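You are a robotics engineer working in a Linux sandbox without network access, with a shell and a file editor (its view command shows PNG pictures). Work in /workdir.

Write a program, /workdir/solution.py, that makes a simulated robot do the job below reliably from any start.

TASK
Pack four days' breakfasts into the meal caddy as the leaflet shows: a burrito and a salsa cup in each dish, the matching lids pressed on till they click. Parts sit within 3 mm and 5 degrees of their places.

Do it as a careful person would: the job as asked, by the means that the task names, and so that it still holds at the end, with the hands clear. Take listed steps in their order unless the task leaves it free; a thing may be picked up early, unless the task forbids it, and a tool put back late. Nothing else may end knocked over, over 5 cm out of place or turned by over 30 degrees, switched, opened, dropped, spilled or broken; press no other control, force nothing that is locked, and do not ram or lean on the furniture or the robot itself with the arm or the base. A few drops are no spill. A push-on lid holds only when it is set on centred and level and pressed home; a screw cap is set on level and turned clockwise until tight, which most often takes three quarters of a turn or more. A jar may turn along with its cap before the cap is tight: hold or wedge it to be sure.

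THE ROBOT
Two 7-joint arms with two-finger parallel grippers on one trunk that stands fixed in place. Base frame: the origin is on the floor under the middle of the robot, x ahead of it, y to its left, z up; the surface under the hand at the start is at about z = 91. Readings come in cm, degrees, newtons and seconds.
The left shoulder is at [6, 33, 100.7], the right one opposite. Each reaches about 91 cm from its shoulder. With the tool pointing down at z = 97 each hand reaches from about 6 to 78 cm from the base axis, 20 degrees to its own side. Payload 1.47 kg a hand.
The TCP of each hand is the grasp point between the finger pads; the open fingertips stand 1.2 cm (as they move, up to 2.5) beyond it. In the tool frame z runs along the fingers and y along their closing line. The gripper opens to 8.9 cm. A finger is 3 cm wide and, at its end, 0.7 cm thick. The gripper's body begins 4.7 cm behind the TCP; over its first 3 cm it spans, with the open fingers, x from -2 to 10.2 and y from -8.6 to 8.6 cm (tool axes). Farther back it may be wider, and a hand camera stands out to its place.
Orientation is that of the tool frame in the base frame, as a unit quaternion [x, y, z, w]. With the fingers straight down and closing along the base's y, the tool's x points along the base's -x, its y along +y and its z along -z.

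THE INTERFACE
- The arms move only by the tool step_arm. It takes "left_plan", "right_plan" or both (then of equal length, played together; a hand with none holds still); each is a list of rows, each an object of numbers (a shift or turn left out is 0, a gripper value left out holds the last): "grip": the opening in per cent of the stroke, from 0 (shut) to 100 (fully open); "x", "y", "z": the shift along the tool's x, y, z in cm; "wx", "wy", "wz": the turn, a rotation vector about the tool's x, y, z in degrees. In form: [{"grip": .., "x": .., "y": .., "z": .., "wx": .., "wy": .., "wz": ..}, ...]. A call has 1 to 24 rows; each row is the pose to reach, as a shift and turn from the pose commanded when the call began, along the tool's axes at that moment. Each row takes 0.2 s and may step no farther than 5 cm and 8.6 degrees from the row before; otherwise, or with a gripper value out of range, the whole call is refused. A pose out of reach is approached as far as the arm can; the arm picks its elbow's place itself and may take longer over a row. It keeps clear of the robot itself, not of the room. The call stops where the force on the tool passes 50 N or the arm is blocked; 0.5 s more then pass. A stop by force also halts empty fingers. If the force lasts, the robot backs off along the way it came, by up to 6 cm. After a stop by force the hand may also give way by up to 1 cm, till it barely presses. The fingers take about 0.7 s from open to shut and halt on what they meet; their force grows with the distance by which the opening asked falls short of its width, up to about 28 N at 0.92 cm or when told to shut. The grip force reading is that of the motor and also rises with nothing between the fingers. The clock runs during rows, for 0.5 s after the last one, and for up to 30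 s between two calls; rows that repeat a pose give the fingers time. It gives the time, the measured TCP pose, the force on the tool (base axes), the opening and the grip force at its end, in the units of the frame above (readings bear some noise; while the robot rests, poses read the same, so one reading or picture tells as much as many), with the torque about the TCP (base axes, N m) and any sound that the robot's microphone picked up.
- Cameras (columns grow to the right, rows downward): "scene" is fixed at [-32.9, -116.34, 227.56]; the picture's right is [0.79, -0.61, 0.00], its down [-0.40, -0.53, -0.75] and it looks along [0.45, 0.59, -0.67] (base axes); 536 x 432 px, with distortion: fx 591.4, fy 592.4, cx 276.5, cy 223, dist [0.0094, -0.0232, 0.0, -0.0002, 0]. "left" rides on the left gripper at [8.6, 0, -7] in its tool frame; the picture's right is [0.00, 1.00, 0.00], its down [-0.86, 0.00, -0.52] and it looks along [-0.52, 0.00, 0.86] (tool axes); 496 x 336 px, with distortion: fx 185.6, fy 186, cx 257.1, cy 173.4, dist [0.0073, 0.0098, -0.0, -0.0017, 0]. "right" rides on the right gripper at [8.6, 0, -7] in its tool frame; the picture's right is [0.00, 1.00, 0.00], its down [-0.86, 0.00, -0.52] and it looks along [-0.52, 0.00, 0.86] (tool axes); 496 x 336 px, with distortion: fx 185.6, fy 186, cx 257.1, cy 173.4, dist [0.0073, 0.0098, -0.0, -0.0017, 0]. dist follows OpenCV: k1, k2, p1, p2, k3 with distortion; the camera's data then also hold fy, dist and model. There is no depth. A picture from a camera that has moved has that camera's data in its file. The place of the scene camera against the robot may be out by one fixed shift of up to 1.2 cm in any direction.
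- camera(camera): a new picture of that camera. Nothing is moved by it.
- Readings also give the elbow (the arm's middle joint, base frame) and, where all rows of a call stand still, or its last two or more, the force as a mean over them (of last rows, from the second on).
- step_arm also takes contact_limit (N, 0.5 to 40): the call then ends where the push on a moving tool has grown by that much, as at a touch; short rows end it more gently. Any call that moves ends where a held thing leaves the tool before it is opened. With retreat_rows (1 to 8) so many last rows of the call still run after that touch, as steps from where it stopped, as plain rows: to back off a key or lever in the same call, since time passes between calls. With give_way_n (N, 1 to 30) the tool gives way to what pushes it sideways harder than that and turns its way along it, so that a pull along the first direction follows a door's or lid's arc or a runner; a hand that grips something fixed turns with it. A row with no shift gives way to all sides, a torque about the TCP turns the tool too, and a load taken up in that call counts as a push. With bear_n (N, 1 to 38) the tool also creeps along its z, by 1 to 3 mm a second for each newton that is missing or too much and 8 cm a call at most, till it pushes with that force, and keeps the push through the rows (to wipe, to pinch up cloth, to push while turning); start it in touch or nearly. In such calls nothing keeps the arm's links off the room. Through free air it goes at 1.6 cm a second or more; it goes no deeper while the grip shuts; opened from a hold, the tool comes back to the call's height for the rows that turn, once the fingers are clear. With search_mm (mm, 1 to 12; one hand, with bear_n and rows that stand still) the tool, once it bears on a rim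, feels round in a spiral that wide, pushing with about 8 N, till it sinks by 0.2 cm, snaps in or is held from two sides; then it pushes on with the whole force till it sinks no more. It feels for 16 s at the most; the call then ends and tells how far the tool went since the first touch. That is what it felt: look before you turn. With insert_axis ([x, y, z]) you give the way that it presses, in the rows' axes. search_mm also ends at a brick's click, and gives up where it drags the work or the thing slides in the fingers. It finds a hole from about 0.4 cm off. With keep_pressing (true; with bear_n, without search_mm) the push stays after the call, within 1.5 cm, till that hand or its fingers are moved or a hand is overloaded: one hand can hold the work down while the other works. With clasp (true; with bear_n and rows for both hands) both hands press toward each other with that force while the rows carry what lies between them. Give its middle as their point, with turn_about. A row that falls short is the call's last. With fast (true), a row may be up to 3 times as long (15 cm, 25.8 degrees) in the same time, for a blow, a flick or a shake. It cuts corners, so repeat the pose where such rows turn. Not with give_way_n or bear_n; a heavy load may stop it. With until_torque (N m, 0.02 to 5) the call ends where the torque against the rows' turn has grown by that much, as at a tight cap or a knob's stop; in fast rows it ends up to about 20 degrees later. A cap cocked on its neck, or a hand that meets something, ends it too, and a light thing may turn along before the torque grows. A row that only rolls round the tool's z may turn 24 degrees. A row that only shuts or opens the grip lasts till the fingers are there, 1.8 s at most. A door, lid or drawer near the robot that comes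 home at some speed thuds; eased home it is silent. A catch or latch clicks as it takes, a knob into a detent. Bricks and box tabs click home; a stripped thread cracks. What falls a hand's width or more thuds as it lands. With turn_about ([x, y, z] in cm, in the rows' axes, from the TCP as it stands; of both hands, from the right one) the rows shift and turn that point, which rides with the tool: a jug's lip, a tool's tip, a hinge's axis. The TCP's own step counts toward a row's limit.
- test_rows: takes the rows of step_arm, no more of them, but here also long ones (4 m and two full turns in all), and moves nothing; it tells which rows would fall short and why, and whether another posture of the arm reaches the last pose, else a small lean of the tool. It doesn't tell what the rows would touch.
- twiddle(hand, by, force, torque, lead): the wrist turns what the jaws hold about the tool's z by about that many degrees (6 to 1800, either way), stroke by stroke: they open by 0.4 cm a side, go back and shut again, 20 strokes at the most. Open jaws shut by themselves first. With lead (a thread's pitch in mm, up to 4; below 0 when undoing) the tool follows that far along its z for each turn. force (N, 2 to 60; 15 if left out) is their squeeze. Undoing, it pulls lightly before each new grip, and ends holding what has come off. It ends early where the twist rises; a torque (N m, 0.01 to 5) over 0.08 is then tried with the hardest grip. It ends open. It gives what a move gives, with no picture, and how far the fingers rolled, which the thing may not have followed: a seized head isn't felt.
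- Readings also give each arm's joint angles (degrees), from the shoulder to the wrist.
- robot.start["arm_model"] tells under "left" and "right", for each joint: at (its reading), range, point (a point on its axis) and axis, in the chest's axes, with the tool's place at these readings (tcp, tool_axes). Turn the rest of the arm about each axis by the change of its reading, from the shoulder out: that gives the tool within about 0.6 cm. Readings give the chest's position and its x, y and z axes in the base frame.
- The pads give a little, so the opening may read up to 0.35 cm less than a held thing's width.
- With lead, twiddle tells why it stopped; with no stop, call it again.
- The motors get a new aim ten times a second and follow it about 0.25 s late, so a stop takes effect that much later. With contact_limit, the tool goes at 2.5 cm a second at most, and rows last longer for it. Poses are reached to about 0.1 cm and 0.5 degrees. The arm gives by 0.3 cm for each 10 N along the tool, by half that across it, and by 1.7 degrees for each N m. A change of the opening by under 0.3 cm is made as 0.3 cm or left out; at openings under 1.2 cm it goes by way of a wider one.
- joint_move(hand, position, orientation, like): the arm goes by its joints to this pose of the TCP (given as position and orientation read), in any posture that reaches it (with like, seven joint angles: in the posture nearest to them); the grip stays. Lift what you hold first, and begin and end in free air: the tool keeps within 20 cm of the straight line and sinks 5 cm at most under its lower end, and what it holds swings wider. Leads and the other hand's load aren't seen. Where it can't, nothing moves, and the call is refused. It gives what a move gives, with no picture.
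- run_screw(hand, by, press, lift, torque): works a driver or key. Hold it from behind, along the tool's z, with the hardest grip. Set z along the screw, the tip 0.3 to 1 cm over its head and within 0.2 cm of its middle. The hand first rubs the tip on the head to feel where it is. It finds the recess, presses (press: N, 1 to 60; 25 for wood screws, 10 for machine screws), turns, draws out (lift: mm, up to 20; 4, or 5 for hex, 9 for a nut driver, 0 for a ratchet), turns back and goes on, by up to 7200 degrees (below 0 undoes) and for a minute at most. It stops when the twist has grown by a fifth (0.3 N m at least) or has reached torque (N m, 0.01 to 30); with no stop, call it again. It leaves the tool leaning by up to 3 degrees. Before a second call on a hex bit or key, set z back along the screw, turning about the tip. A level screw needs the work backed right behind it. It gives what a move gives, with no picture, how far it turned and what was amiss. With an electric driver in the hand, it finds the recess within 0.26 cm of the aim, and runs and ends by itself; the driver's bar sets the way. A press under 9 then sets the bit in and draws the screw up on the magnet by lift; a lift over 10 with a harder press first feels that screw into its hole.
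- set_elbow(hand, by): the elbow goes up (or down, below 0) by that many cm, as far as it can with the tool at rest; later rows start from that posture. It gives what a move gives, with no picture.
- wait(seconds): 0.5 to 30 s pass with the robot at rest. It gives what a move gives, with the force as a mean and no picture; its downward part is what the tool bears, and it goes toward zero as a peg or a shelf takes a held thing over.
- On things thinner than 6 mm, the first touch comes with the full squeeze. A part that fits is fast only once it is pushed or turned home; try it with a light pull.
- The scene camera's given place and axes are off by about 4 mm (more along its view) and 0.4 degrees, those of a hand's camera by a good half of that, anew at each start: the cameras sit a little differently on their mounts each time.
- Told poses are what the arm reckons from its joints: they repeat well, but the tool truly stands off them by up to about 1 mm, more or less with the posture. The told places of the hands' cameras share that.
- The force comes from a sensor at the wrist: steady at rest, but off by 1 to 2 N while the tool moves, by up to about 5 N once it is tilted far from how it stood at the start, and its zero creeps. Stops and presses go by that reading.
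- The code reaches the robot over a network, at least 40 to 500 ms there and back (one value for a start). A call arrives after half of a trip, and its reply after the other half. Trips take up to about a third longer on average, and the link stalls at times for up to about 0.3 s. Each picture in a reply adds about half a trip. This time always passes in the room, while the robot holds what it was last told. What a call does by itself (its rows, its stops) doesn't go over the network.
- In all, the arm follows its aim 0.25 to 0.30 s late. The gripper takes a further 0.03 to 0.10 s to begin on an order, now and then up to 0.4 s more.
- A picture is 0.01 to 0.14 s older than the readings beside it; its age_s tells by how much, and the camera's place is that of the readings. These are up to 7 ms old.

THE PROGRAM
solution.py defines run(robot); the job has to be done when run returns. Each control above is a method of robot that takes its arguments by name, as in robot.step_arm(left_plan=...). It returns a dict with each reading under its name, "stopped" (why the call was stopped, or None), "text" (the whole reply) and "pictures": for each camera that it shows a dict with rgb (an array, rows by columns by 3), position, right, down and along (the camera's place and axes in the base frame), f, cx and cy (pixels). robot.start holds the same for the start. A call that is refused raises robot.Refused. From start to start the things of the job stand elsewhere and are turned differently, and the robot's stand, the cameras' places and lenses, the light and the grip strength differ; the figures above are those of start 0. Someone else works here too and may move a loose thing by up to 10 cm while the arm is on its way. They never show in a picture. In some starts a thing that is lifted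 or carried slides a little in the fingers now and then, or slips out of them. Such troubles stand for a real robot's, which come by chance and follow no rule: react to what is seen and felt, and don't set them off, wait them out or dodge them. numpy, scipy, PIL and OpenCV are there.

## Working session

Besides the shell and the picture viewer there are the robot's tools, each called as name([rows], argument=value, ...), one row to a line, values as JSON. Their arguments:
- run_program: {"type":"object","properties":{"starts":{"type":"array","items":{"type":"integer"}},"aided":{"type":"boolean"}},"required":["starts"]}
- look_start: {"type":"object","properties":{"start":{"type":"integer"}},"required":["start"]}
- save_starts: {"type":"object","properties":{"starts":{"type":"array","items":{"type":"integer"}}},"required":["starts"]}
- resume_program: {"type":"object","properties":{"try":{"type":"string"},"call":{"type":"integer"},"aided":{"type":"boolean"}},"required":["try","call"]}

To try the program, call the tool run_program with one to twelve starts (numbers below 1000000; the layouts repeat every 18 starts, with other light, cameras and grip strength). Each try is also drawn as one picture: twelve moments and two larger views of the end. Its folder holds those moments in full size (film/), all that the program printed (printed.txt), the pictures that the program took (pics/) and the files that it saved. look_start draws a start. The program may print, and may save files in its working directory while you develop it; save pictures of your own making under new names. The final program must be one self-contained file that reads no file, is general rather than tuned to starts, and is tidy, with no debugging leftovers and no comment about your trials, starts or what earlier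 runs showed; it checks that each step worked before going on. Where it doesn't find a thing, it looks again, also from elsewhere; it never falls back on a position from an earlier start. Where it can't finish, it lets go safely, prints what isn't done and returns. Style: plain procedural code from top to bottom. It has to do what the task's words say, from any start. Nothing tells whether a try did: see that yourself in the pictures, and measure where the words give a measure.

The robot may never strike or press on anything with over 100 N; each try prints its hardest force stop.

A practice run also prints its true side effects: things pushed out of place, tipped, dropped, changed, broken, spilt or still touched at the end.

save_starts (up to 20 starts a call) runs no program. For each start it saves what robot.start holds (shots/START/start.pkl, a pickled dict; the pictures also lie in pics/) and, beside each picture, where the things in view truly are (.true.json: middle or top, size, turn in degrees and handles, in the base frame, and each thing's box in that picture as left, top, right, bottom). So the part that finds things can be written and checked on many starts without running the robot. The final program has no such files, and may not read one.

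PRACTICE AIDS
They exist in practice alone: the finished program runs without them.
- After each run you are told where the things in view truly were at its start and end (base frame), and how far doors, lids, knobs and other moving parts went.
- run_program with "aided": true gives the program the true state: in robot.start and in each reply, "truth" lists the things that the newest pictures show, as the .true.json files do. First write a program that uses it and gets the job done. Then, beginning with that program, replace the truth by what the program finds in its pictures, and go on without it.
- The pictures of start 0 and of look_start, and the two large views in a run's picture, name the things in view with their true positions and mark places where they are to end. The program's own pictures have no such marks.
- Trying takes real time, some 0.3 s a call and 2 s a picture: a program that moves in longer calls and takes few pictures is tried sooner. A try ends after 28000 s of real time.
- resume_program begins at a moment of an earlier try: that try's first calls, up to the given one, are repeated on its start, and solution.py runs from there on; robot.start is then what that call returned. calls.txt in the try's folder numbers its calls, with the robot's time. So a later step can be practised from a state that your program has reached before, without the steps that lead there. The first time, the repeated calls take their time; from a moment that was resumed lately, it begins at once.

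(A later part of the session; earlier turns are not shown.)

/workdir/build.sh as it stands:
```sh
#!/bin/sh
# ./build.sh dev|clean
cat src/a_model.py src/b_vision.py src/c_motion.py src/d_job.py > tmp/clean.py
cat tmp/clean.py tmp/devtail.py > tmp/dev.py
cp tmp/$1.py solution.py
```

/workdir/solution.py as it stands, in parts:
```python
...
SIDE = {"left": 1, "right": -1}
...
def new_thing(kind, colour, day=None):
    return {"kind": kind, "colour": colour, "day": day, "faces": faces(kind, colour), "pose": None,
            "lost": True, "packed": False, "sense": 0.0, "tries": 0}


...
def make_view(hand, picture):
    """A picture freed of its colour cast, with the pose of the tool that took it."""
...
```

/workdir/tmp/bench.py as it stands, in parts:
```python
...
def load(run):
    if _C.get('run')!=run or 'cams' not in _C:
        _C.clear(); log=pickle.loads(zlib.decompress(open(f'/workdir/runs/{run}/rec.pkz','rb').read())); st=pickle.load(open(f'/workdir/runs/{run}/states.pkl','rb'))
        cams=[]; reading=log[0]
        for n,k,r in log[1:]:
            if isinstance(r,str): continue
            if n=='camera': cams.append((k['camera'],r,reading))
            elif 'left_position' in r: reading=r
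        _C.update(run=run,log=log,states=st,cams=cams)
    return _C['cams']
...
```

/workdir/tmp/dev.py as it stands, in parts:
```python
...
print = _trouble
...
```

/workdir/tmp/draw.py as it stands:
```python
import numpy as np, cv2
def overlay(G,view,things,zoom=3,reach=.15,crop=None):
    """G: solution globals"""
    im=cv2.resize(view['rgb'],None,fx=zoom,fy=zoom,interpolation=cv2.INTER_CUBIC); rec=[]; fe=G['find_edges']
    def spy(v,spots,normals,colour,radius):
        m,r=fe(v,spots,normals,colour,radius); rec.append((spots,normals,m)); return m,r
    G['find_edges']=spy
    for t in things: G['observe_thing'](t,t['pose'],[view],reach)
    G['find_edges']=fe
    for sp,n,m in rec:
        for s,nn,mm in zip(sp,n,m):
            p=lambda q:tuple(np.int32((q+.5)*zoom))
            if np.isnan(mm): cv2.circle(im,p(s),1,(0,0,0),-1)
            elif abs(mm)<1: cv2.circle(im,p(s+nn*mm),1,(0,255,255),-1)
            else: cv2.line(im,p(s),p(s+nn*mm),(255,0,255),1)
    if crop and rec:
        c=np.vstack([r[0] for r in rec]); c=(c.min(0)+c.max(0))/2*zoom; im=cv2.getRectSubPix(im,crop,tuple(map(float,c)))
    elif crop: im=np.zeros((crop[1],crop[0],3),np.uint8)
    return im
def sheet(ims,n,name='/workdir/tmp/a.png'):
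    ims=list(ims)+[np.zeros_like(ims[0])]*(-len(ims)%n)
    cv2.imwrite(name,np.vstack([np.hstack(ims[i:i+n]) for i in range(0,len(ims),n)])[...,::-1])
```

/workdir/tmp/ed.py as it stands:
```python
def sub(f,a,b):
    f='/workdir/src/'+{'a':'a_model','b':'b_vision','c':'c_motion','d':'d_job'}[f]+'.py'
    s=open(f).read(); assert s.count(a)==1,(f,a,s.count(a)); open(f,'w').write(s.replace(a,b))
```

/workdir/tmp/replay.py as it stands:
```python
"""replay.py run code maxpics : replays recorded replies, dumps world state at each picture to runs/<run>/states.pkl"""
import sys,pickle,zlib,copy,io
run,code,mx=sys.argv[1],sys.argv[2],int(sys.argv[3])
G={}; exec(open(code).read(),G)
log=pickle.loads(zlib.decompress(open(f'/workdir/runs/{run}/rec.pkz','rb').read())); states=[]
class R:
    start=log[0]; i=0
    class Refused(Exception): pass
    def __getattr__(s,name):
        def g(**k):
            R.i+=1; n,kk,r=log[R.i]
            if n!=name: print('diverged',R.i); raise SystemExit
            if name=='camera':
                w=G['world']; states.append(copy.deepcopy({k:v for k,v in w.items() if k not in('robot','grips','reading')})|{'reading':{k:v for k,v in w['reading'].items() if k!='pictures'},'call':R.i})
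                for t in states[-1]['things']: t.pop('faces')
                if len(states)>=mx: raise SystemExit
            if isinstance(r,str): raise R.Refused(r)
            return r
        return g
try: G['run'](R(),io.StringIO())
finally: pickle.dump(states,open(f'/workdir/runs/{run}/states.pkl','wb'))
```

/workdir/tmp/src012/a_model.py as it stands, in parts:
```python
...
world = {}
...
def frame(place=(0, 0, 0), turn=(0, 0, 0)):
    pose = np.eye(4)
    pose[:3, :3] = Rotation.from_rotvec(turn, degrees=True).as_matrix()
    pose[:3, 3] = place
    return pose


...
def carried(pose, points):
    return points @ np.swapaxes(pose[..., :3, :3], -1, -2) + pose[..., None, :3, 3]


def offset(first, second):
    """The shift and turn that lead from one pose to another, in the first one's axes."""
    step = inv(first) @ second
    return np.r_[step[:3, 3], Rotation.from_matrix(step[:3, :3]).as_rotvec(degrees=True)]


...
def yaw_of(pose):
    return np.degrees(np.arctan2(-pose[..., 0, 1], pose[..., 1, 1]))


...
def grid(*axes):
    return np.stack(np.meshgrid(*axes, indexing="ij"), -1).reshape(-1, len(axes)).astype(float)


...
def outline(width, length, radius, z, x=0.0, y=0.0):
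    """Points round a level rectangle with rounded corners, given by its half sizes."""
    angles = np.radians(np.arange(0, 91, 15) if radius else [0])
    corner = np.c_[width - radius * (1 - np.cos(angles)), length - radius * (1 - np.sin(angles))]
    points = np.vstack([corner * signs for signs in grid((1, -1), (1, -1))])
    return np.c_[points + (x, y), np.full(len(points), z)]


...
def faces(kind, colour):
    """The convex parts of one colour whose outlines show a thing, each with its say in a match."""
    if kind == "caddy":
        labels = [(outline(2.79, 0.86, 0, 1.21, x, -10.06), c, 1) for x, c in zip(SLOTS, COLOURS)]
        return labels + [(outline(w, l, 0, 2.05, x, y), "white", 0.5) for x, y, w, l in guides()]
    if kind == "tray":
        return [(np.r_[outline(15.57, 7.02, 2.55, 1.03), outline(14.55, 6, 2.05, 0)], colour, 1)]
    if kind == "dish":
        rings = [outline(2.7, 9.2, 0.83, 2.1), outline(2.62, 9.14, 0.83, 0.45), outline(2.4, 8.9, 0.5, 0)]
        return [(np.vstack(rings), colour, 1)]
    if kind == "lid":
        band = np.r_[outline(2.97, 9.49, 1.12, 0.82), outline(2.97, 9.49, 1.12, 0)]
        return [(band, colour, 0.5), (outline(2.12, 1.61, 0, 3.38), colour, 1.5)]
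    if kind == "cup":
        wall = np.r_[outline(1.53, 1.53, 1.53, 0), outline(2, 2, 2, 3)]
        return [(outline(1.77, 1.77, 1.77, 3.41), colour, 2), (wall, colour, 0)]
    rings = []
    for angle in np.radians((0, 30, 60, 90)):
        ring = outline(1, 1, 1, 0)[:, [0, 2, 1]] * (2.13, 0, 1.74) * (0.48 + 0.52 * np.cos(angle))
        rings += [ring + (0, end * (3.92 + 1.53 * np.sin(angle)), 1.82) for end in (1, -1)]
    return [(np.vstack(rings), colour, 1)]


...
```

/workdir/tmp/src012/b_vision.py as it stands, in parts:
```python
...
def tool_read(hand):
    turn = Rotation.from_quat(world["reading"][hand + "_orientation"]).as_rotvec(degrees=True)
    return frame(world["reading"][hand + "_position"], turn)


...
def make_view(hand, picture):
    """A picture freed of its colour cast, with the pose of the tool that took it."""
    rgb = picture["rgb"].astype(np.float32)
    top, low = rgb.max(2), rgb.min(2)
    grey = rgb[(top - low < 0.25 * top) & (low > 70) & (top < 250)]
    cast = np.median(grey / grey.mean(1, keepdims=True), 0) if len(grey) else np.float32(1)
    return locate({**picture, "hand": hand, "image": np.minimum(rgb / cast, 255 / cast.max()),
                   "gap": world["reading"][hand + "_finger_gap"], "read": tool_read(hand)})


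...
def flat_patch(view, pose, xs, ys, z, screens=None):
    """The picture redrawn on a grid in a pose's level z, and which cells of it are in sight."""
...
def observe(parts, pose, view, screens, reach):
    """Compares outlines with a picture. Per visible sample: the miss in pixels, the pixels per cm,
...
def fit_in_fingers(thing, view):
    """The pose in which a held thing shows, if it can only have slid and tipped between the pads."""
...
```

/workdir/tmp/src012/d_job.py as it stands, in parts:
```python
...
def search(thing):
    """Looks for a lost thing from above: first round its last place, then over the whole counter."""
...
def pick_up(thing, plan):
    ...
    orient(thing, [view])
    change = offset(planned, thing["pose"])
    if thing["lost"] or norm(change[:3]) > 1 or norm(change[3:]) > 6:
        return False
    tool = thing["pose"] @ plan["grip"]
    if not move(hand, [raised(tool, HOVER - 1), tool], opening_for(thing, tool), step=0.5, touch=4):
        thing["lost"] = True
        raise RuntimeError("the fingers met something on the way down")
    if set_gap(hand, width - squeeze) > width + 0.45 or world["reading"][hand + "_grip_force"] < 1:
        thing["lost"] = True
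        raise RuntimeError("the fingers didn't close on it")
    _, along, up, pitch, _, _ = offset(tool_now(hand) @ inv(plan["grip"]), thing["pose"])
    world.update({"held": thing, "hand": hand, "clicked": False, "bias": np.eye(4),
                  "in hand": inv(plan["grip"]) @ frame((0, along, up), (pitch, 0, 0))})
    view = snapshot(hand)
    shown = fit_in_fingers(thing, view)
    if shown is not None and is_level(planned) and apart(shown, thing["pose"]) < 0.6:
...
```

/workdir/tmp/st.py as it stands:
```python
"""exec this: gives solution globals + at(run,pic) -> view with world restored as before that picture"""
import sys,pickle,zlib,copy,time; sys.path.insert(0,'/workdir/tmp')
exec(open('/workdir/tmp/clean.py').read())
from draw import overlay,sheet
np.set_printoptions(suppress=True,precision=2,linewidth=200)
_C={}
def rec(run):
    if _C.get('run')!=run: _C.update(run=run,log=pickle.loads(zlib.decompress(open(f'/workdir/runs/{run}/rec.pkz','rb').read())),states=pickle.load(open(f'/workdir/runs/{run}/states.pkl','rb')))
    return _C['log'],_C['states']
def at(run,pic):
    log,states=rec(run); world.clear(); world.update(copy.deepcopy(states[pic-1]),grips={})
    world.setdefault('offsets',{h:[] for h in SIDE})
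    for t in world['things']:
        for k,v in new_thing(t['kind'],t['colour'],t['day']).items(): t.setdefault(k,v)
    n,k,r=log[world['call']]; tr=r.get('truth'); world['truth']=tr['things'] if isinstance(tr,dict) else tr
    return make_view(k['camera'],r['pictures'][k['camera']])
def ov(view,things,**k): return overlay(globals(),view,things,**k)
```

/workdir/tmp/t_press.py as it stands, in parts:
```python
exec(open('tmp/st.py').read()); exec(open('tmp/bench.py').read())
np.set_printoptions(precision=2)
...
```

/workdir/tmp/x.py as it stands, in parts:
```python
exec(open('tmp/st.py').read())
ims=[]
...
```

View /workdir/tmp/a.png

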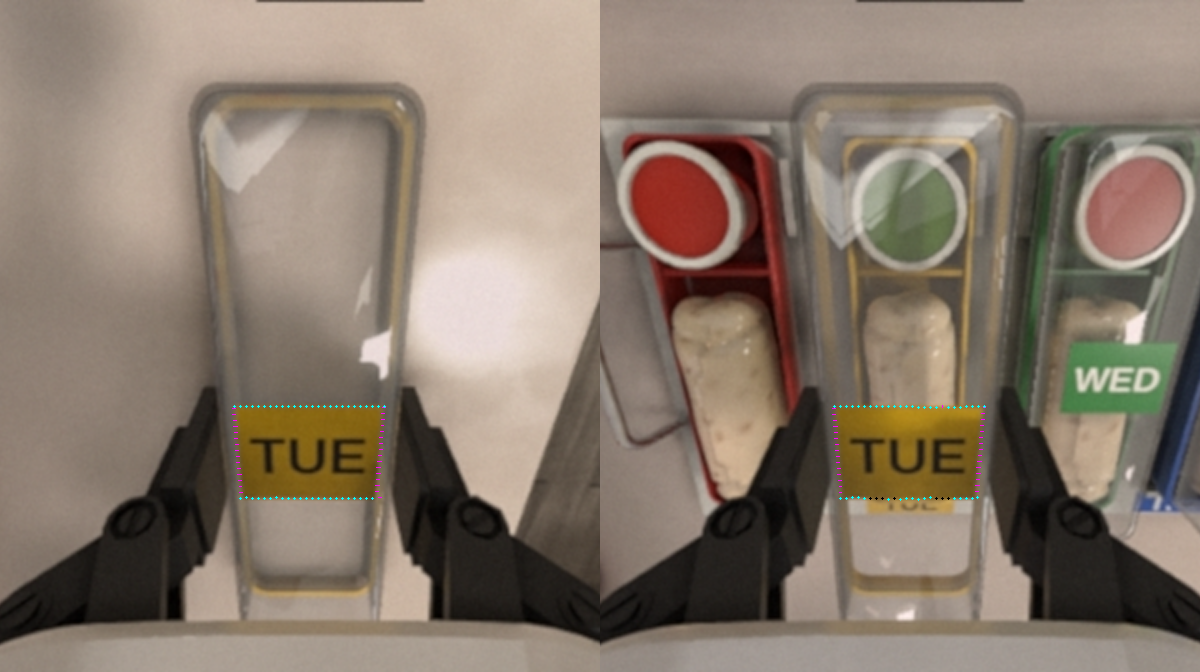

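```bash
cd /workdir && cat > tmp/t_slides.py <<'E'
exec(open('tmp/st.py').read()); exec(open('tmp/bench.py').read())
# true in-hand change between consecutive pictures with fingers closed on something
for run in sys.argv[1:]:
    log=pickle.loads(zlib.decompress(open(f'/workdir/{run}/rec.pkz','rb').read())); reading=log[0]; last=None; out=[]; n_=0
    for n,k,r in log[1:]:
        if isinstance(r,str): continue
        if 'left_position' in r:
            reading=r
            if last and (reading[last[0]+'_finger_gap']>last[3]+.4): last=None
        if n=='camera':
            n_+=1; h=k['camera']; world['reading']=reading; T=tool_read(h); g=reading[h+'_finger_gap']
            if g<5.55 and g>3.5 and reading[h+'_grip_force']>.5:
                x=min([x for x in r['truth'] if x['name'].split()[-1] in(('dish','lid') if g>4.8 else ('cup','burrito'))],key=lambda x:norm(x['centre']-T[:3,3]))
                if norm(x['centre']-T[:3,3])>4: continue
                p=carried(inv(T),np.array([x['centre']]))[0]
                if last and last[2]==x['name']:
                    d=T[:3,:3]@(p-last[1]); d=frame(turn=(0,0,-yaw_of(T)))[:3,:3]@d
                    if norm(d)>.2 or (x['tilt']>1 and abs(T[2,2]-last[4])<.003 and x['tilt']!=last[5]): out.append('%d%s(%.1f %.1f %.1f t%d)'%(n_,x['name'].split()[-1][:2],*d,x['tilt']))
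                last=(h,p,x['name'],g,T[2,2],x['tilt'])
    print(run[-7:],' '.join(out).replace('-0.0','0').replace('0.0','0').replace('0.','.'))
E
python3 tmp/t_slides.py runs/010* runs/012*
```

```text
_start0 13di(-.1 -.2 -1.0 t0) 15di(-.1 0 -.1 t2)
start20 74li(0 0 -.3 t1) 84li(0 0 -.9 t0)
start22 65cu(0 -.1 -.2 t1)
start29 58cu(0 -.1 -.2 t4) 82li(.1 .1 -.9 t2)
start37 37bu(.1 .2 -.1 t0) 98li(0 .1 -.2 t1) 122li(0 0 0 t3)
start39 17di(0 0 -.7 t0) 66li(0 .1 -.4 t0)
start41 9di(.2 .1 -.1 t0) 26di(.1 0 -.1 t2) 79li(0 0 0 t2)
start42 34bu(.1 .1 -.2 t1)
start43 10di(-.1 -.2 .1 t2) 19di(.2 .1 -.2 t0) 23di(-.1 -.1 -.5 t0) 34bu(0 -.1 -.3 t0) 46bu(.1 0 -.3 t1)
start44 80li(0 .2 .1 t0)
start45 
start46 13di(.1 -.3 0 t0) 31bu(.1 -.2 0 t0) 48cu(0 .1 -.2 t0) 56cu(0 0 -.3 t2) 70li(0 -.1 -.4 t0)
start48 
start49 38bu(.2 0 .1 t0)
start50 9di(.1 .2 0 t0)
start51 86li(0 0 .2 t5)
```

```bash
cd /workdir && cat > tmp/caught.py <<'E'
import sys,re
for run in sys.argv[1:]:
    for blk in open(f'/workdir/{run}/out.txt').read().split('PLAN')[1:]:
        low=[float(x) for x in re.findall(r'lower (-?[\d.]+)',blk)]
        if len(low)>1:
            L=blk.split('\n'); s=re.sub(r'\(\S+ \S+ \S+ ','(',L[0])
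            for l in L[1:]:
                if 'held' in l: m=re.search(r'SLID (\[.*?\])',l); t=re.search(r'tilt (\d+)',l); s+=' |'+(m.group(1) if m else '')+(' t'+t.group(1) if t else '')
                if ' lower' in l: s+=' L'+l.split()[2]
                if ' put ' in l: s+=' put'+re.search(r'\[.*?\]',l).group(0)
            print(run[-2:],L[1].split()[0],re.sub(r' +',' ',s).replace('[ ','[').replace(' 0.',' .').replace('-0.','-.'))
E
python3 tmp/caught.py runs/012*
```

```text
37 29.2  TUE dish try 1 left cost .6 take (y175.8 t10.0) put (y178.4 t10.0) | t0 L0.53 | t0 L0.03 put[0.01 .05 -. -.06]
37 602.1  MON lid try 1 right cost 2.9 take (y179.5 t25.0) put (y178.5 t25.0) | t0 L0.4 |[0.31 .34 4.54] t0 | t4 L1.39 |[0.06 .01 1.34] t3 L1.93 |[0.14 -.01 4.58] t0 | t4 L0.87 | t4 L1.22 | t4 L0.82 | t4 L0.82 put[-.02 -.23 -. -.37]
41 144.9  WED dish try 2 right cost .4 take (y-90.3 t0.0) put (y-176.7 t0.0) | t0 L0.32 |[0.02 .02 1.32] t2 L0.03 put[-.04 .06 -. -.1 ]
41 485.1  MON lid try 1 right cost 1.6 take (y173.7 t18.0) put (y-176.6 t18.0) | t0 L0.43 |[0.3 .34 2.91] t1 L0.62 | t3 L1.1 |[0.04 . 1.03] t2 L0.69 | t3 L0.84 | t3 L0.65 | t3 L0.66 put[0.01 -.19 . -.17]
43 27.6  MON dish try 1 left cost .2 take (y176.6 t0.0) put (y169.9 t0.0) | t0 L0.3 |[0.02 .02 1.71] t2 L0.35 |[0.03 .03 1.87] t2 L-.02 put[0.04 -.09 -. -.02]
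43 145.0  WED dish try 2 left cost .6 take (y-120.0 t0.0) put (y170.0 t0.0) | t0 L0.49 |[0.01 .03 1.27] t1 L0.63 | t1 L-.0 put[0.02 -.07 -. -.32]
44 101.2  WED dish try 1 left cost 1.2 take (y-88.2 t10.0) put (y-179.7 t10.0) | t0 L0.56 | t0 L-.01 put[0.04 .08 -. .14]
46 113.5  THU dish try 1 left cost 2.5 take (y-179.9 t0.0) put (y-88.0 t0.0) | t0 L0.5 | t1 L0.18 put[-.05 .03 -. .09]
46 398.4  WED lid try 1 right cost .4 take (y177.4 t0.0) put (y-87.6 t0.0) | t0 L0.34 |[-.14 -.01 -1.59] t1 L0.48 | t0 L0.89 |[-.01 -.42 . ] t0 L0.46 | t0 L0.46 | t0 L0.5 | t0 L0.47 put[-.02 .15 . .1 ]
48 386.5  TUE lid try 1 right cost .4 take (y173.9 t0.0) put (y176.5 t0.0) | t0 L0.28 | t0 L0.02 put[-.01 -. . .1 ]
50 384.5  THU lid try 4 right cost 20.7 take (y178.5 t0.0) put (y174.9 t0.0) |[0.24 .15 . ] L0.63 |[0.33 .18 1.59] L1.73 |[-.51 -.42 1.72] L0.06 put[-.11 -.13 -. -.11]
51 347.1  THU lid try 1 right cost .3 take (y-180.0 t0.0) put (y175.8 t0.0) |[0.39 .23 2.43] L1.02 | L0.84 |[0.03 .05 1.03] L0.87 |[-.3 -.14 5.08] | L0.53 | L0.57 | L0.53 | L0.4 put[-.02 -.03 . -.06]
51 448.5  TUE lid try 1 right cost 1.0 take (y154.0 t0.0) put (y-3.4 t0.0) |[0.65 -.34 3.79] t0 L0.22 |[-.29 .5 5.57] t5 | t0 L0.03 put[-.03 .02 -. -.2 ]
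```

```bash
cd /workdir && (for s in 39 42 43; do python3 tmp/replay.py 012_start$s runs/012_start$s/solution.py 999 >/dev/null 2>&1; done) & (cd /workdir; for s in 44 48 49; do python3 tmp/replay.py 012_start$s runs/012_start$s/solution.py 999 >/dev/null 2>&1; done); wait; cd /workdir; cat > tmp/mk_held.py <<'E'
exec(open('tmp/st.py').read())
out=[]
for run in sys.argv[1:]:
    run=run.split('/')[-1]; log,states=rec(run); prev=False
    for i,s in enumerate(states):
        if s['held'] is not None and s['held']['kind']=='lid':
            n,k,r=log[s['call']]; first=log[s['call']-1][0]=='step_arm' and len(list(log[s['call']-1][1].values())[0])==1 and 'x' not in list(log[s['call']-1][1].values())[0][0]
            out.append(dict(run=run,pic=i+1,state=s,hand=k['camera'],picture=r['pictures'][k['camera']],truth=r['truth'],first=first))
pickle.dump(out,open('tmp/held.pkl','wb')); print(len(out),sum(o['first'] for o in out))
E
python3 tmp/mk_held.py runs/010* runs/012*
cat > tmp/held.py <<'E'
exec(open('tmp/st.py').read())
H=pickle.load(open('tmp/held.pkl','rb'))
def use(c):
    world.clear(); world.update(copy.deepcopy(c['state']),grips={}); world.setdefault('offsets',{h:[] for h in SIDE})
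    for t in world['things']: t['faces']=new_thing(t['kind'],t['colour'],t['day'])['faces']
    v=make_view(c['hand'],c['picture']); t=world['held']; t['pose']=v['tool']@world['in hand']; return t,v
E
cat > tmp/x.py <<'E'
exec(open('tmp/held.py').read())
ims=[]
for run,col,n in (('37','red',2),('41','red',2),('46','green',2),('50','blue',1),('51','blue',1),('51','yellow',1)):
    cs=[c for c in H if c['run'].endswith(run) and c['state']['held']['colour']==col]; c=cs[n]
    t,v=use(c); ims.append(cv2.resize(v['rgb'][:320,175:340],None,fx=1.6,fy=1.6,interpolation=cv2.INTER_CUBIC))
sheet(ims,6)
E
python3 tmp/x.py
```

```text
227 83
```

View /workdir/tmp/a.png

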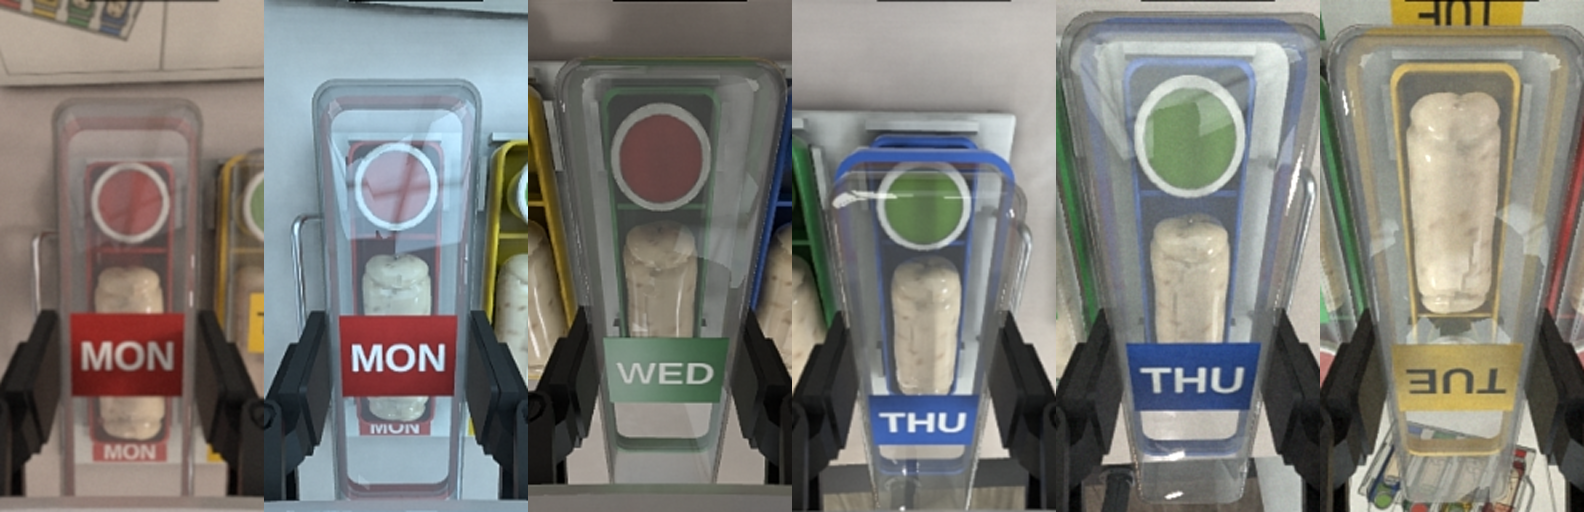

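```bash
cd /workdir && cat > tmp/x.py <<'E'
exec(open('tmp/held.py').read())
np.set_printoptions(precision=3)
R={}
for c in H:
    if not c['first']: continue
    t,v=use(c); p=np.array([2.12,1.61,0,0.])
    for reach in (.4,.3,.2,.15):
        s=observe([(outline(p[0],p[1],0,3.38,p[2],p[3]),t['colour'],1)],t['pose'],v,[],reach); ok=np.isfinite(s['miss']); b=s['by thing'][ok]
        p+=np.linalg.lstsq(np.c_[np.abs(b[:,:2]),b[:,:2]],s['miss'][ok],rcond=None)[0]
    R.setdefault(t['colour'],[]).append(np.r_[p,t['pose'][2,3]-91])
    if t['colour']=='yellow': print(c['run'],c['pic'],c['hand'],R['yellow'][-1])
for k,v in R.items(): print(k,np.median(v,0),np.std(v,0))
E
python3 tmp/x.py
```

```text
010_start0 90 right [ 2.065  1.62  -0.002 -0.034 -0.002]
010_start20 93 right [ 2.06   1.618  0.009  0.049 -0.009]
010_start20 99 right [ 2.123  1.617 -0.003  0.018  2.853]
010_start22 80 right [ 2.046  1.655 -0.003 -0.055  0.046]
010_start29 81 right [ 2.053  1.624 -0.01   0.179  0.004]
010_start29 86 left [ 2.056  1.621  0.001 -0.005 -0.002]
012_start37 77 right [ 2.026  1.595 -0.004 -0.024  0.019]
012_start37 86 right [ 2.052  1.598 -0.005 -0.075 -0.006]
012_start37 95 right [ 2.056  1.603 -0.007 -0.089 -0.023]
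012_start37 104 right [ 2.044  1.596 -0.005 -0.008  0.003]
012_start37 113 right [ 2.025  1.581 -0.005 -0.012  0.018]
012_start39 70 right [ 2.076  1.647 -0.009 -0.106  0.003]
012_start41 86 right [ 2.059  1.608 -0.002  0.     0.014]
012_start42 75 right [ 2.068  1.618  0.004 -0.066  0.006]
012_start43 78 right [ 2.015  1.584 -0.001  0.099  0.023]
012_start44 69 right [ 2.034  1.621 -0.005 -0.044 -0.009]
012_start45 74 right [ 2.067  1.614  0.007  0.08  -0.016]
012_start45 79 left [ 2.05   1.613  0.003 -0.043 -0.002]
012_start45 88 left [ 2.055  1.619 -0.004 -0.043  0.037]
012_start46 97 right [ 2.059  1.619  0.029 -0.043 -0.013]
012_start48 70 right [2.041 1.618 0.008 0.039 0.007]
012_start49 70 right [ 2.047  1.607  0.015 -0.053  0.026]
012_start50 87 right [ 2.036  1.606 -0.005 -0.012 -0.002]
012_start50 92 left [ 2.066  1.641 -0.016 -0.056 -0.006]
012_start51 84 right [ 2.067  1.63  -0.004  0.086 -0.044]
blue [ 2.061  1.619  0.007 -0.08  -0.   ] [0.022 0.018 0.015 0.086 0.013]
red [2.046 1.607 0.    0.038 0.005] [0.037 0.015 0.007 0.065 1.12 ]
yellow [ 2.055  1.618 -0.003 -0.024  0.003] [0.02  0.017 0.009 0.065 0.559]
green [ 2.058  1.621  0.001 -0.035  0.001] [0.045 0.016 0.009 0.17  1.05 ]
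```

```bash
cd /workdir && python3 - <<'E'
exec(open('/workdir/tmp/ed.py').read())
sub('a','outline(2.12, 1.61, 0, 3.38)','outline(2.055, 1.615, 0, 3.38)')
E
./build.sh dev; cat > tmp/t_held.py <<'E'
exec(open('tmp/held.py').read())
def varA(t,v): return fit_in_fingers(t,v)
def varB(t,v):
    return fit_in_fingers({**t,'faces':t['faces'][1:]} if not t.update(lost=True) else 0,v)
def truth_of(c,t,v):
    x=[x for x in c['truth'] if x['name']==t['colour']+' dome lid']
    return (carried(inv(v['tool']),np.array([x[0]['centre']]))[0],x[0]['tilt']) if x else None
def bench(variants,show=.25):
  res=[]
  for c in H:
    t,v=use(c)
    if c['first']: ih=world['in hand']; ref=[None]*len(variants); tr0=truth_of(c,t,v); v0=v
    world['in hand']=ih; world['grip view']=v0; row=[]; mid=frame((0,0,1.7))
    for i,f in enumerate(variants):
        p=f(t,v); p=None if p is None else inv(v['tool'])@p
        if c['first']: ref[i]=p
        else: row.append(np.full(3,np.nan) if p is None or ref[i] is None else offset(ref[i]@mid,p@mid)[1:4])
    if row:
        tr=truth_of(c,t,v); d=ih[:3,:3].T@(tr[0]-tr0[0]) if tr else np.full(3,np.nan); lean=np.degrees(np.arcsin((v['tool']@ih)[2,1]))
        res.append(np.r_[np.ravel(row),d[1:]])
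        e=np.array(row)-np.r_[np.nan_to_num(d[1:]),0]
        if not np.abs(e[-1]*(1,1,.15)).max()<show: print(c['run'][-2:],c['pic'],t['colour'],*row,'true',d[1:],tr and tr[1],'lean %.1f'%lean)
  res=np.array(res); calm=np.abs(res[:,-2:]).max(1)<.12
  print(calm.sum(),'sd',np.nanstd(res[calm],0),'med',np.nanmedian(np.abs(res[calm]),0))
if __name__=='__main__': bench([varA,varB])
E
python3 tmp/t_held.py
```

```text
20 74 green [-0.02 -0.34  0.6 ] [-0.27 -0.49 -0.9 ] true [ 0.02 -0.27] 1 lean -0.3
20 95 yellow [ 0.02  0.05 -0.54] [0.26 0.21 0.86] true [-0.02 -0.03] 0 lean -0.0
20 100 yellow [-0.1   0.02 -2.19] [-0.1   0.02 -2.19] true [-0.07  0.05] 1 lean 0.4
22 82 yellow [0.   0.03 0.48] [0.4  0.24 1.7 ] true [-0.01 -0.03] 0 lean 0.1
22 83 yellow [-0.    0.03  0.56] [0.39 0.24 1.74] true [0.03 0.05] 1 lean -0.3
29 68 blue [ 0.01 -0.55 -0.28] [ 0.04 -0.53 -0.13] true [nan nan] None lean 0.1
29 82 yellow [-0.1  -0.89 -2.11] [-0.1  -0.89 -2.11] true [ 0.   -0.92] 2 lean -0.4
37 78 yellow [ -0.5    0.2  -13.84] [ -0.5    0.2  -13.84] true [0.01 0.02] 1 lean -0.1
37 80 yellow [ -0.45   0.17 -12.23] [ -0.45   0.17 -12.23] true [-0.01  0.03] 0 lean 0.0
37 82 yellow [ -0.5    0.2  -13.94] [ -0.5    0.2  -13.94] true [0.01 0.  ] 1 lean 0.6
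37 87 yellow [-0.37  0.04 -8.73] [-0.37  0.04 -8.73] true [-0.14  0.01] 0 lean -0.0
37 89 yellow [-0.38  0.03 -8.84] [-0.38  0.03 -8.84] true [-0.14 -0.02] 1 lean 0.7
37 91 yellow [ -0.43   0.05 -10.27] [ -0.43   0.05 -10.27] true [-0.16  0.02] 1 lean 0.8
37 96 yellow [-0.33  0.   -7.38] [-0.33  0.   -7.38] true [-0.08 -0.05] 0 lean 0.0
37 98 yellow [-0.39  0.03 -9.19] [-0.39  0.03 -9.19] true [-0.09 -0.07] 1 lean 0.4
37 100 yellow [ -0.45   0.06 -10.98] [ -0.45   0.06 -10.98] true [-0.04  0.02] 1 lean 0.8
37 105 yellow [ -0.43   0.07 -10.62] [ -0.43   0.07 -10.62] true [-0.1   0.02] 0 lean 0.1
37 107 yellow [ -0.55   0.12 -14.02] [ -0.55   0.12 -14.02] true [-0.17 -0.01] 1 lean 0.7
37 109 yellow [ -0.49   0.08 -12.41] [ -0.49   0.08 -12.41] true [-0.15  0.02] 1 lean 0.8
37 120 red [0.2  0.33 3.85] [0.2  0.33 3.85] true [0.01 0.1 ] 0 lean -0.2
37 121 red [0.21 0.34 3.97] [0.21 0.34 3.97] true [0.03 0.05] 4 lean -4.4
37 122 red [0.22 0.33 4.88] [0.22 0.33 4.88] true [0.   0.05] 3 lean -4.2
37 123 red [0.25 0.32 8.86] [0.25 0.32 8.86] true [0.07 0.02] 0 lean -6.2
37 124 red [0.25 0.32 8.88] [0.25 0.32 8.88] true [0.03 0.03] 4 lean -10.0
37 125 red [0.25 0.32 9.05] [0.25 0.32 9.05] true [0.11 0.02] 4 lean -10.3
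37 126 red [0.26 0.33 9.15] [0.26 0.33 9.15] true [ 0.09 -0.01] 4 lean -10.5
37 127 red [0.26 0.32 9.29] [0.26 0.32 9.29] true [ 0.16 -0.01] 4 lean -10.6
39 76 blue [-0.   -0.57 -0.12] [ 0.07 -0.52  0.39] true [nan nan] None lean -0.1
41 77 red [0.23 0.33 2.59] [0.23 0.33 2.59] true [0.06 0.01] 1 lean -0.0
41 78 red [0.23 0.33 3.3 ] [0.23 0.33 3.3 ] true [ 0.09 -0.01] 3 lean -2.9
41 79 red [0.23 0.33 3.43] [0.23 0.33 3.43] true [0.06 0.02] 2 lean -2.8
41 80 red [0.24 0.34 3.98] [0.24 0.34 3.98] true [0.02 0.  ] 3 lean -3.7
41 81 red [0.25 0.33 4.15] [0.25 0.33 4.15] true [ 0.01 -0.01] 3 lean -4.1
41 82 red [0.24 0.33 4.02] [0.24 0.33 4.02] true [ 0.08 -0.02] 3 lean -3.9
45 80 yellow [-0.17  0.04 -4.18] [-0.17  0.04 -4.18] true [-0.14 -0.04] 0 lean 0.1
45 82 yellow [-0.22  0.06 -5.46] [-0.22  0.06 -5.46] true [-0.14  0.02] 0 lean 0.2
45 84 yellow [-0.17  0.04 -4.22] [-0.17  0.04 -4.22] true [-0.11 -0.01] 0 lean -0.0
46 68 green [-0.09 -0.03 -1.42] [0.24 0.22 0.52] true [-0.18  0.02] 1 lean -0.0
46 69 green [-0.09 -0.02 -1.48] [0.27 0.25 0.58] true [-0.14  0.04] 0 lean 1.3
46 70 green [-0.11 -0.44 -1.82] [ 0.28 -0.15  0.79] true [-0.13 -0.34] 0 lean 1.6
46 71 green [-0.11 -0.44 -1.87] [ 0.28 -0.14  0.8 ] true [-0.23 -0.37] 0 lean 1.5
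46 72 green [-0.11 -0.44 -1.79] [ 0.28 -0.14  0.82] true [-0.24 -0.38] 0 lean 1.3
46 73 green [-0.11 -0.44 -1.85] [ 0.28 -0.14  0.8 ] true [-0.2  -0.32] 0 lean 1.4
48 72 yellow [-0.    0.05  0.11] [0.29 0.26 1.92] true [ 0.02 -0.  ] 0 lean -0.2
50 73 blue [0.53 0.32 1.66] [0.34 0.22 1.18] true [nan nan] None lean -0.0
50 74 blue [-0.02 -0.12  3.55] [0.28 0.07 3.87] true [nan nan] None lean -1.7
51 69 blue [0.27 0.21 2.34] [0.27 0.21 2.34] true [nan nan] None lean -2.6
51 70 blue [0.25 0.2  2.8 ] [0.25 0.2  2.8 ] true [nan nan] None lean -2.3
51 71 blue [0.05 0.17 8.55] [0.25 0.31 9.57] true [nan nan] None lean -3.6
51 72 blue [0.04 0.16 8.76] [0.22 0.29 9.66] true [nan nan] None lean -8.3
51 73 blue [0.22 0.29 9.45] [0.22 0.29 9.45] true [nan nan] None lean -8.5
51 74 blue [0.23 0.3  9.47] [0.23 0.3  9.47] true [nan nan] None lean -8.5
51 75 blue [0.22 0.29 9.45] [0.22 0.29 9.45] true [nan nan] None lean -8.5
51 86 yellow [-0.23  0.28  7.08] [-0.26  0.3   6.9 ] true [-0.02  0.09] 5 lean -3.7
51 87 yellow [-0.24  0.3   7.15] [-0.27  0.32  6.98] true [0.06 0.17] 0 lean -9.0
86 sd [0.16 0.12 4.1  0.18 0.13 4.11 0.05 0.04] med [0.01 0.02 0.26 0.03 0.02 0.34 0.04 0.03]
```

```bash
cd /workdir && cat > tmp/x.py <<'E'
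__name__='x'
exec(open('tmp/t_held.py').read())
from scipy.optimize import least_squares
def ink(view,pose,blur):
    rgb,_=flat_patch(view,pose,np.linspace(-1.93,1.93,56),np.linspace(-1.1,1.1,32),3.38,[(np.eye(4),np.zeros((1,6)))])
    g=rgb.mean(-1); g=cv2.GaussianBlur(g,(0,0),blur)-cv2.GaussianBlur(g,(0,0),8); g=g-g.mean()
    return (g/norm(g)).ravel()
TOP=frame((0,0,3.38))
def varC(t,v):
    start=v['tool']@world['in hand']; v0=world['grip view']; P=lambda x:start@TOP@frame((0,x[0],x[1]),(x[2],0,0))@inv(TOP)
    ref=ink(v0,v0['tool']@world['in hand'],2.5)
    x=max(grid(np.arange(-1.8,1.81,.3),(0,-.8),[0]),key=lambda x:ink(v,P(x),2.5)@ref)
    for blur in (2.5,2.5,2.5,1.2,1.2,1.2,1.2,1.2):
        ref=ink(v0,v0['tool']@world['in hand'],blur); h=np.diag((.04,.04,1.5))
        J=np.array([ink(v,P(x+d),blur)-ink(v,P(x-d),blur) for d in h]).T/2
        x=x+h@np.linalg.lstsq(J,ref-ink(v,P(x),blur),rcond=None)[0]
    return P(x)
_tint=tint
def tint(rgb,colour):
    if colour.startswith('deep '): return np.expm1(_tint(rgb,colour[5:]))*.06*6
    return _tint(rgb,colour)
def varD(t,v):
    t['faces']=[t['faces'][0],(t['faces'][1][0],'deep '+t['colour'],1.5)]
    return fit_in_fingers(t,v)
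bench([varD,varC],.15)
E
python3 tmp/x.py
```

```text
t0 92 yellow [ 0.02  0.06 -0.7 ] [0.26 0.22 0.88] true [-0.01 -0.02] 1 lean 0.1
20 69 green [-0.01 -0.01  0.08] [-0.06 -0.01 -1.29] true [0.   0.01] 0 lean -0.0
20 74 green [-0.02 -0.34  0.6 ] [-0.32 -0.53 -1.69] true [ 0.02 -0.27] 1 lean -0.3
20 95 yellow [ 0.02  0.05 -0.54] [0.26 0.19 2.19] true [-0.02 -0.03] 0 lean -0.0
22 82 yellow [0.   0.03 0.48] [0.42 0.26 0.6 ] true [-0.01 -0.03] 0 lean 0.1
22 83 yellow [-0.    0.03  0.55] [0.38 0.24 0.49] true [0.03 0.05] 1 lean -0.3
29 68 blue [ 0.01 -0.55 -0.28] [ 0.03 -0.54  1.14] true [nan nan] None lean 0.1
29 82 yellow [-0.11 -0.88 -2.12] [-0.05 -0.93 -1.81] true [ 0.   -0.92] 2 lean -0.4
37 81 yellow [-0.    0.01 -0.23] [ 0.03 -0.01  1.07] true [0.07 0.06] 13 lean 13.2
37 87 yellow [-0.37  0.03 -8.77] [0.08 0.09 0.3 ] true [-0.14  0.01] 0 lean -0.0
37 88 yellow [-0.05 -0.06 -0.37] [0.09 0.06 1.54] true [-0.1   0.02] 10 lean 9.4
37 89 yellow [-0.07 -0.07 -0.77] [0.1  0.11 0.59] true [-0.14 -0.02] 1 lean 0.7
37 90 yellow [-0.05 -0.07 -0.42] [0.1  0.07 1.56] true [-0.18 -0.05] 10 lean 9.5
37 91 yellow [-0.06 -0.06 -0.69] [0.09 0.1  0.43] true [-0.16  0.02] 1 lean 0.8
37 96 yellow [-0.33 -0.   -7.33] [ 0.02  0.08 -1.12] true [-0.08 -0.05] 0 lean 0.0
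37 98 yellow [-0.07 -0.07 -0.69] [ 0.01  0.07 -1.14] true [-0.09 -0.07] 1 lean 0.4
37 99 yellow [-0.06 -0.07 -0.53] [0.1  0.09 1.14] true [-0.09 -0.03] 10 lean 10.0
37 100 yellow [-0.06 -0.07 -0.69] [ 0.01  0.06 -1.46] true [-0.04  0.02] 1 lean 0.8
37 105 yellow [ -0.43   0.05 -10.37] [0.1  0.14 0.01] true [-0.1   0.02] 0 lean 0.1
37 106 yellow [-0.04 -0.06 -0.48] [0.16 0.12 2.23] true [-0.15  0.03] 11 lean 11.4
37 107 yellow [-0.03 -0.07  0.15] [0.11 0.14 0.11] true [-0.17 -0.01] 1 lean 0.7
37 108 yellow [-0.04 -0.06 -0.47] [0.1  0.11 0.77] true [-0.14  0.05] 15 lean 15.4
37 109 yellow [-0.06 -0.07 -0.7 ] [ 0.02  0.08 -1.66] true [-0.15  0.02] 1 lean 0.8
37 114 yellow [-0.02 -0.02 -0.17] [0.09 0.04 2.2 ] true [-0.15 -0.04] 0 lean 0.0
37 119 red [-0.01 -0.02  0.14] [0.06 0.   1.92] true [ 0.04 -0.02] 0 lean -0.2
37 120 red [0.2  0.33 3.85] [0.26 0.34 5.21] true [0.01 0.1 ] 0 lean -0.2
37 121 red [0.21 0.34 3.97] [0.23 0.37 3.9 ] true [0.03 0.05] 4 lean -4.4
37 122 red [0.22 0.33 4.88] [0.24 0.36 4.82] true [0.   0.05] 3 lean -4.2
37 123 red [0.25 0.32 8.86] [0.25 0.38 8.09] true [0.07 0.02] 0 lean -6.2
37 124 red [0.25 0.32 8.89] [0.29 0.39 9.31] true [0.03 0.03] 4 lean -10.0
37 125 red [0.25 0.32 9.08] [0.28 0.39 9.23] true [0.11 0.02] 4 lean -10.3
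37 126 red [0.26 0.33 9.15] [0.28 0.38 9.63] true [ 0.09 -0.01] 4 lean -10.5
37 127 red [0.26 0.32 9.29] [0.28 0.38 9.57] true [ 0.16 -0.01] 4 lean -10.6
39 76 blue [-0.   -0.57 -0.13] [-0.01 -0.59 -0.16] true [nan nan] None lean -0.1
41 77 red [0.22 0.32 2.55] [0.24 0.3  3.09] true [0.06 0.01] 1 lean -0.0
41 78 red [0.23 0.32 3.27] [0.23 0.3  3.27] true [ 0.09 -0.01] 3 lean -2.9
41 79 red [0.23 0.32 3.4 ] [0.24 0.3  3.5 ] true [0.06 0.02] 2 lean -2.8
41 80 red [0.24 0.33 3.94] [0.24 0.31 4.01] true [0.02 0.  ] 3 lean -3.7
41 81 red [0.24 0.33 4.12] [0.24 0.31 4.12] true [ 0.01 -0.01] 3 lean -4.1
41 82 red [0.24 0.33 3.98] [0.25 0.31 4.32] true [ 0.08 -0.02] 3 lean -3.9
43 79 yellow [0.01 0.01 0.68] [0.24 0.2  5.66] true [0.04 0.03] 0 lean -0.1
44 70 yellow [-0.01 -0.01  0.03] [-0.04  0.02 -2.08] true [-0.14 -0.04] 0 lean -0.1
44 80 green [ 0.01 -0.04 -0.53] [0.02 0.01 0.4 ] true [0.2  0.05] 0 lean -0.1
45 66 green [-0.04  0.02 -0.15] [-0.01 -0.   -0.55] true [-0.18  0.01] 0 lean -0.0
45 71 red [-0.   -0.04  0.25] [-0.05 -0.02 -2.03] true [-0.07 -0.03] 0 lean 0.0
45 75 yellow [-0.04  0.05 -0.69] [ 0.24 -0.24  1.57] true [-0.13 -0.04] 0 lean -0.3
46 67 green [-0.02 -0.01  0.42] [0.01 0.01 0.28] true [-0.17  0.05] 0 lean 0.3
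46 68 green [-0.1  -0.03 -1.38] [ 0.17  0.15 -0.33] true [-0.18  0.02] 1 lean -0.0
46 69 green [-0.09 -0.03 -1.44] [ 0.17  0.15 -0.37] true [-0.14  0.04] 0 lean 1.3
46 70 green [-0.12 -0.46 -1.51] [ 0.18 -0.23 -0.65] true [-0.13 -0.34] 0 lean 1.6
46 71 green [-0.12 -0.46 -1.53] [ 0.18 -0.23 -0.67] true [-0.23 -0.37] 0 lean 1.5
46 72 green [-0.12 -0.47 -1.51] [ 0.18 -0.23 -0.73] true [-0.24 -0.38] 0 lean 1.3
46 73 green [-0.12 -0.46 -1.52] [ 0.17 -0.24 -0.78] true [-0.2  -0.32] 0 lean 1.4
48 72 yellow [-0.    0.06  0.11] [0.3  0.25 1.3 ] true [ 0.02 -0.  ] 0 lean -0.2
50 73 blue [0.53 0.32 1.66] [0.32 0.21 0.86] true [nan nan] None lean -0.0
50 74 blue [-0.02 -0.12  3.56] [0.38 0.13 4.57] true [nan nan] None lean -1.7
51 69 blue [0.27 0.21 2.33] [0.2  0.19 1.22] true [nan nan] None lean -2.6
51 70 blue [0.25 0.21 2.81] [0.2  0.2  1.64] true [nan nan] None lean -2.3
51 71 blue [0.25 0.31 9.57] [0.16 0.29 9.37] true [nan nan] None lean -3.6
51 72 blue [0.22 0.29 9.65] [0.15 0.29 9.17] true [nan nan] None lean -8.3
51 73 blue [0.22 0.29 9.45] [0.16 0.29 9.19] true [nan nan] None lean -8.5
51 74 blue [0.23 0.3  9.48] [0.15 0.28 9.19] true [nan nan] None lean -8.5
51 75 blue [0.22 0.29 9.45] [0.15 0.28 9.18] true [nan nan] None lean -8.5
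51 86 yellow [-0.23  0.28  7.08] [-0.14  0.21  9.08] true [-0.02  0.09] 5 lean -3.7
51 87 yellow [-0.24  0.3   7.15] [-0.23  0.26  7.58] true [0.06 0.17] 0 lean -9.0
86 sd [0.12 0.12 3.1  0.12 0.13 2.48 0.05 0.04] med [0.01 0.01 0.24 0.02 0.02 0.41 0.04 0.03]
```

```bash
cd /workdir && cat > tmp/x2.py <<'E'
exec(open('tmp/held.py').read())
R=[]
for c in H:
    t,v=use(c)
    if c['first']: ih=world['in hand']; n=0
    n+=1
    if n>2: continue
    p=np.array([2.1,1.61,0,0.])
    for reach in (.3,.2,.15):
        s=observe([(outline(p[0],p[1],0,3.38,p[2],p[3]),t['colour'],1)],v['tool']@ih,v,[],reach); ok=np.isfinite(s['miss']); b=s['by thing'][ok]
        p+=np.linalg.lstsq(np.c_[np.abs(b[:,:2]),b[:,:2]],s['miss'][ok],rcond=None)[0]
    R.append((v['gap'],p[0]/p[1]*1.615,c['first'],world['reading'][c['hand']+'_grip_force']))
R=np.array(R)
for lo in np.arange(5.1,5.5,.05):
    m=(R[:,0]>=lo)&(R[:,0]<lo+.05)
    if m.any(): print('%.2f'%lo,m.sum(),'width %.3f sd %.3f first %.2f force %.1f'%(np.median(R[m,1]),R[m,1].std(),R[m,2].mean(),R[m,3].mean()))
E
python3 tmp/x2.py; grep -h "gap 4.13\|gap 4.07\|gap 4.90" runs/012*/out.txt | awk '{k=$3; n[k]++; s[k]+=$5; q[k]+=$5*$5; if($6>m[k])m[k]=$6} END{for(k in n)print k,n[k],s[k]/n[k],sqrt(q[k]/n[k]-(s[k]/n[k])^2),m[k]}'
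```

```text
5.15 12 width 2.046 sd 0.093 first 0.33 force 9.2
5.20 80 width 2.055 sd 0.033 first 0.50 force 8.4
5.25 57 width 2.058 sd 0.068 first 0.54 force 7.4
5.40 15 width 2.119 sd 0.039 first 0.53 force 13.2
4.13 49 4.34633 0.0378878 10.7
4.07 49 4.24245 0.00915415 8.8
4.90 51 5.4002 0.00804161 16.8
```

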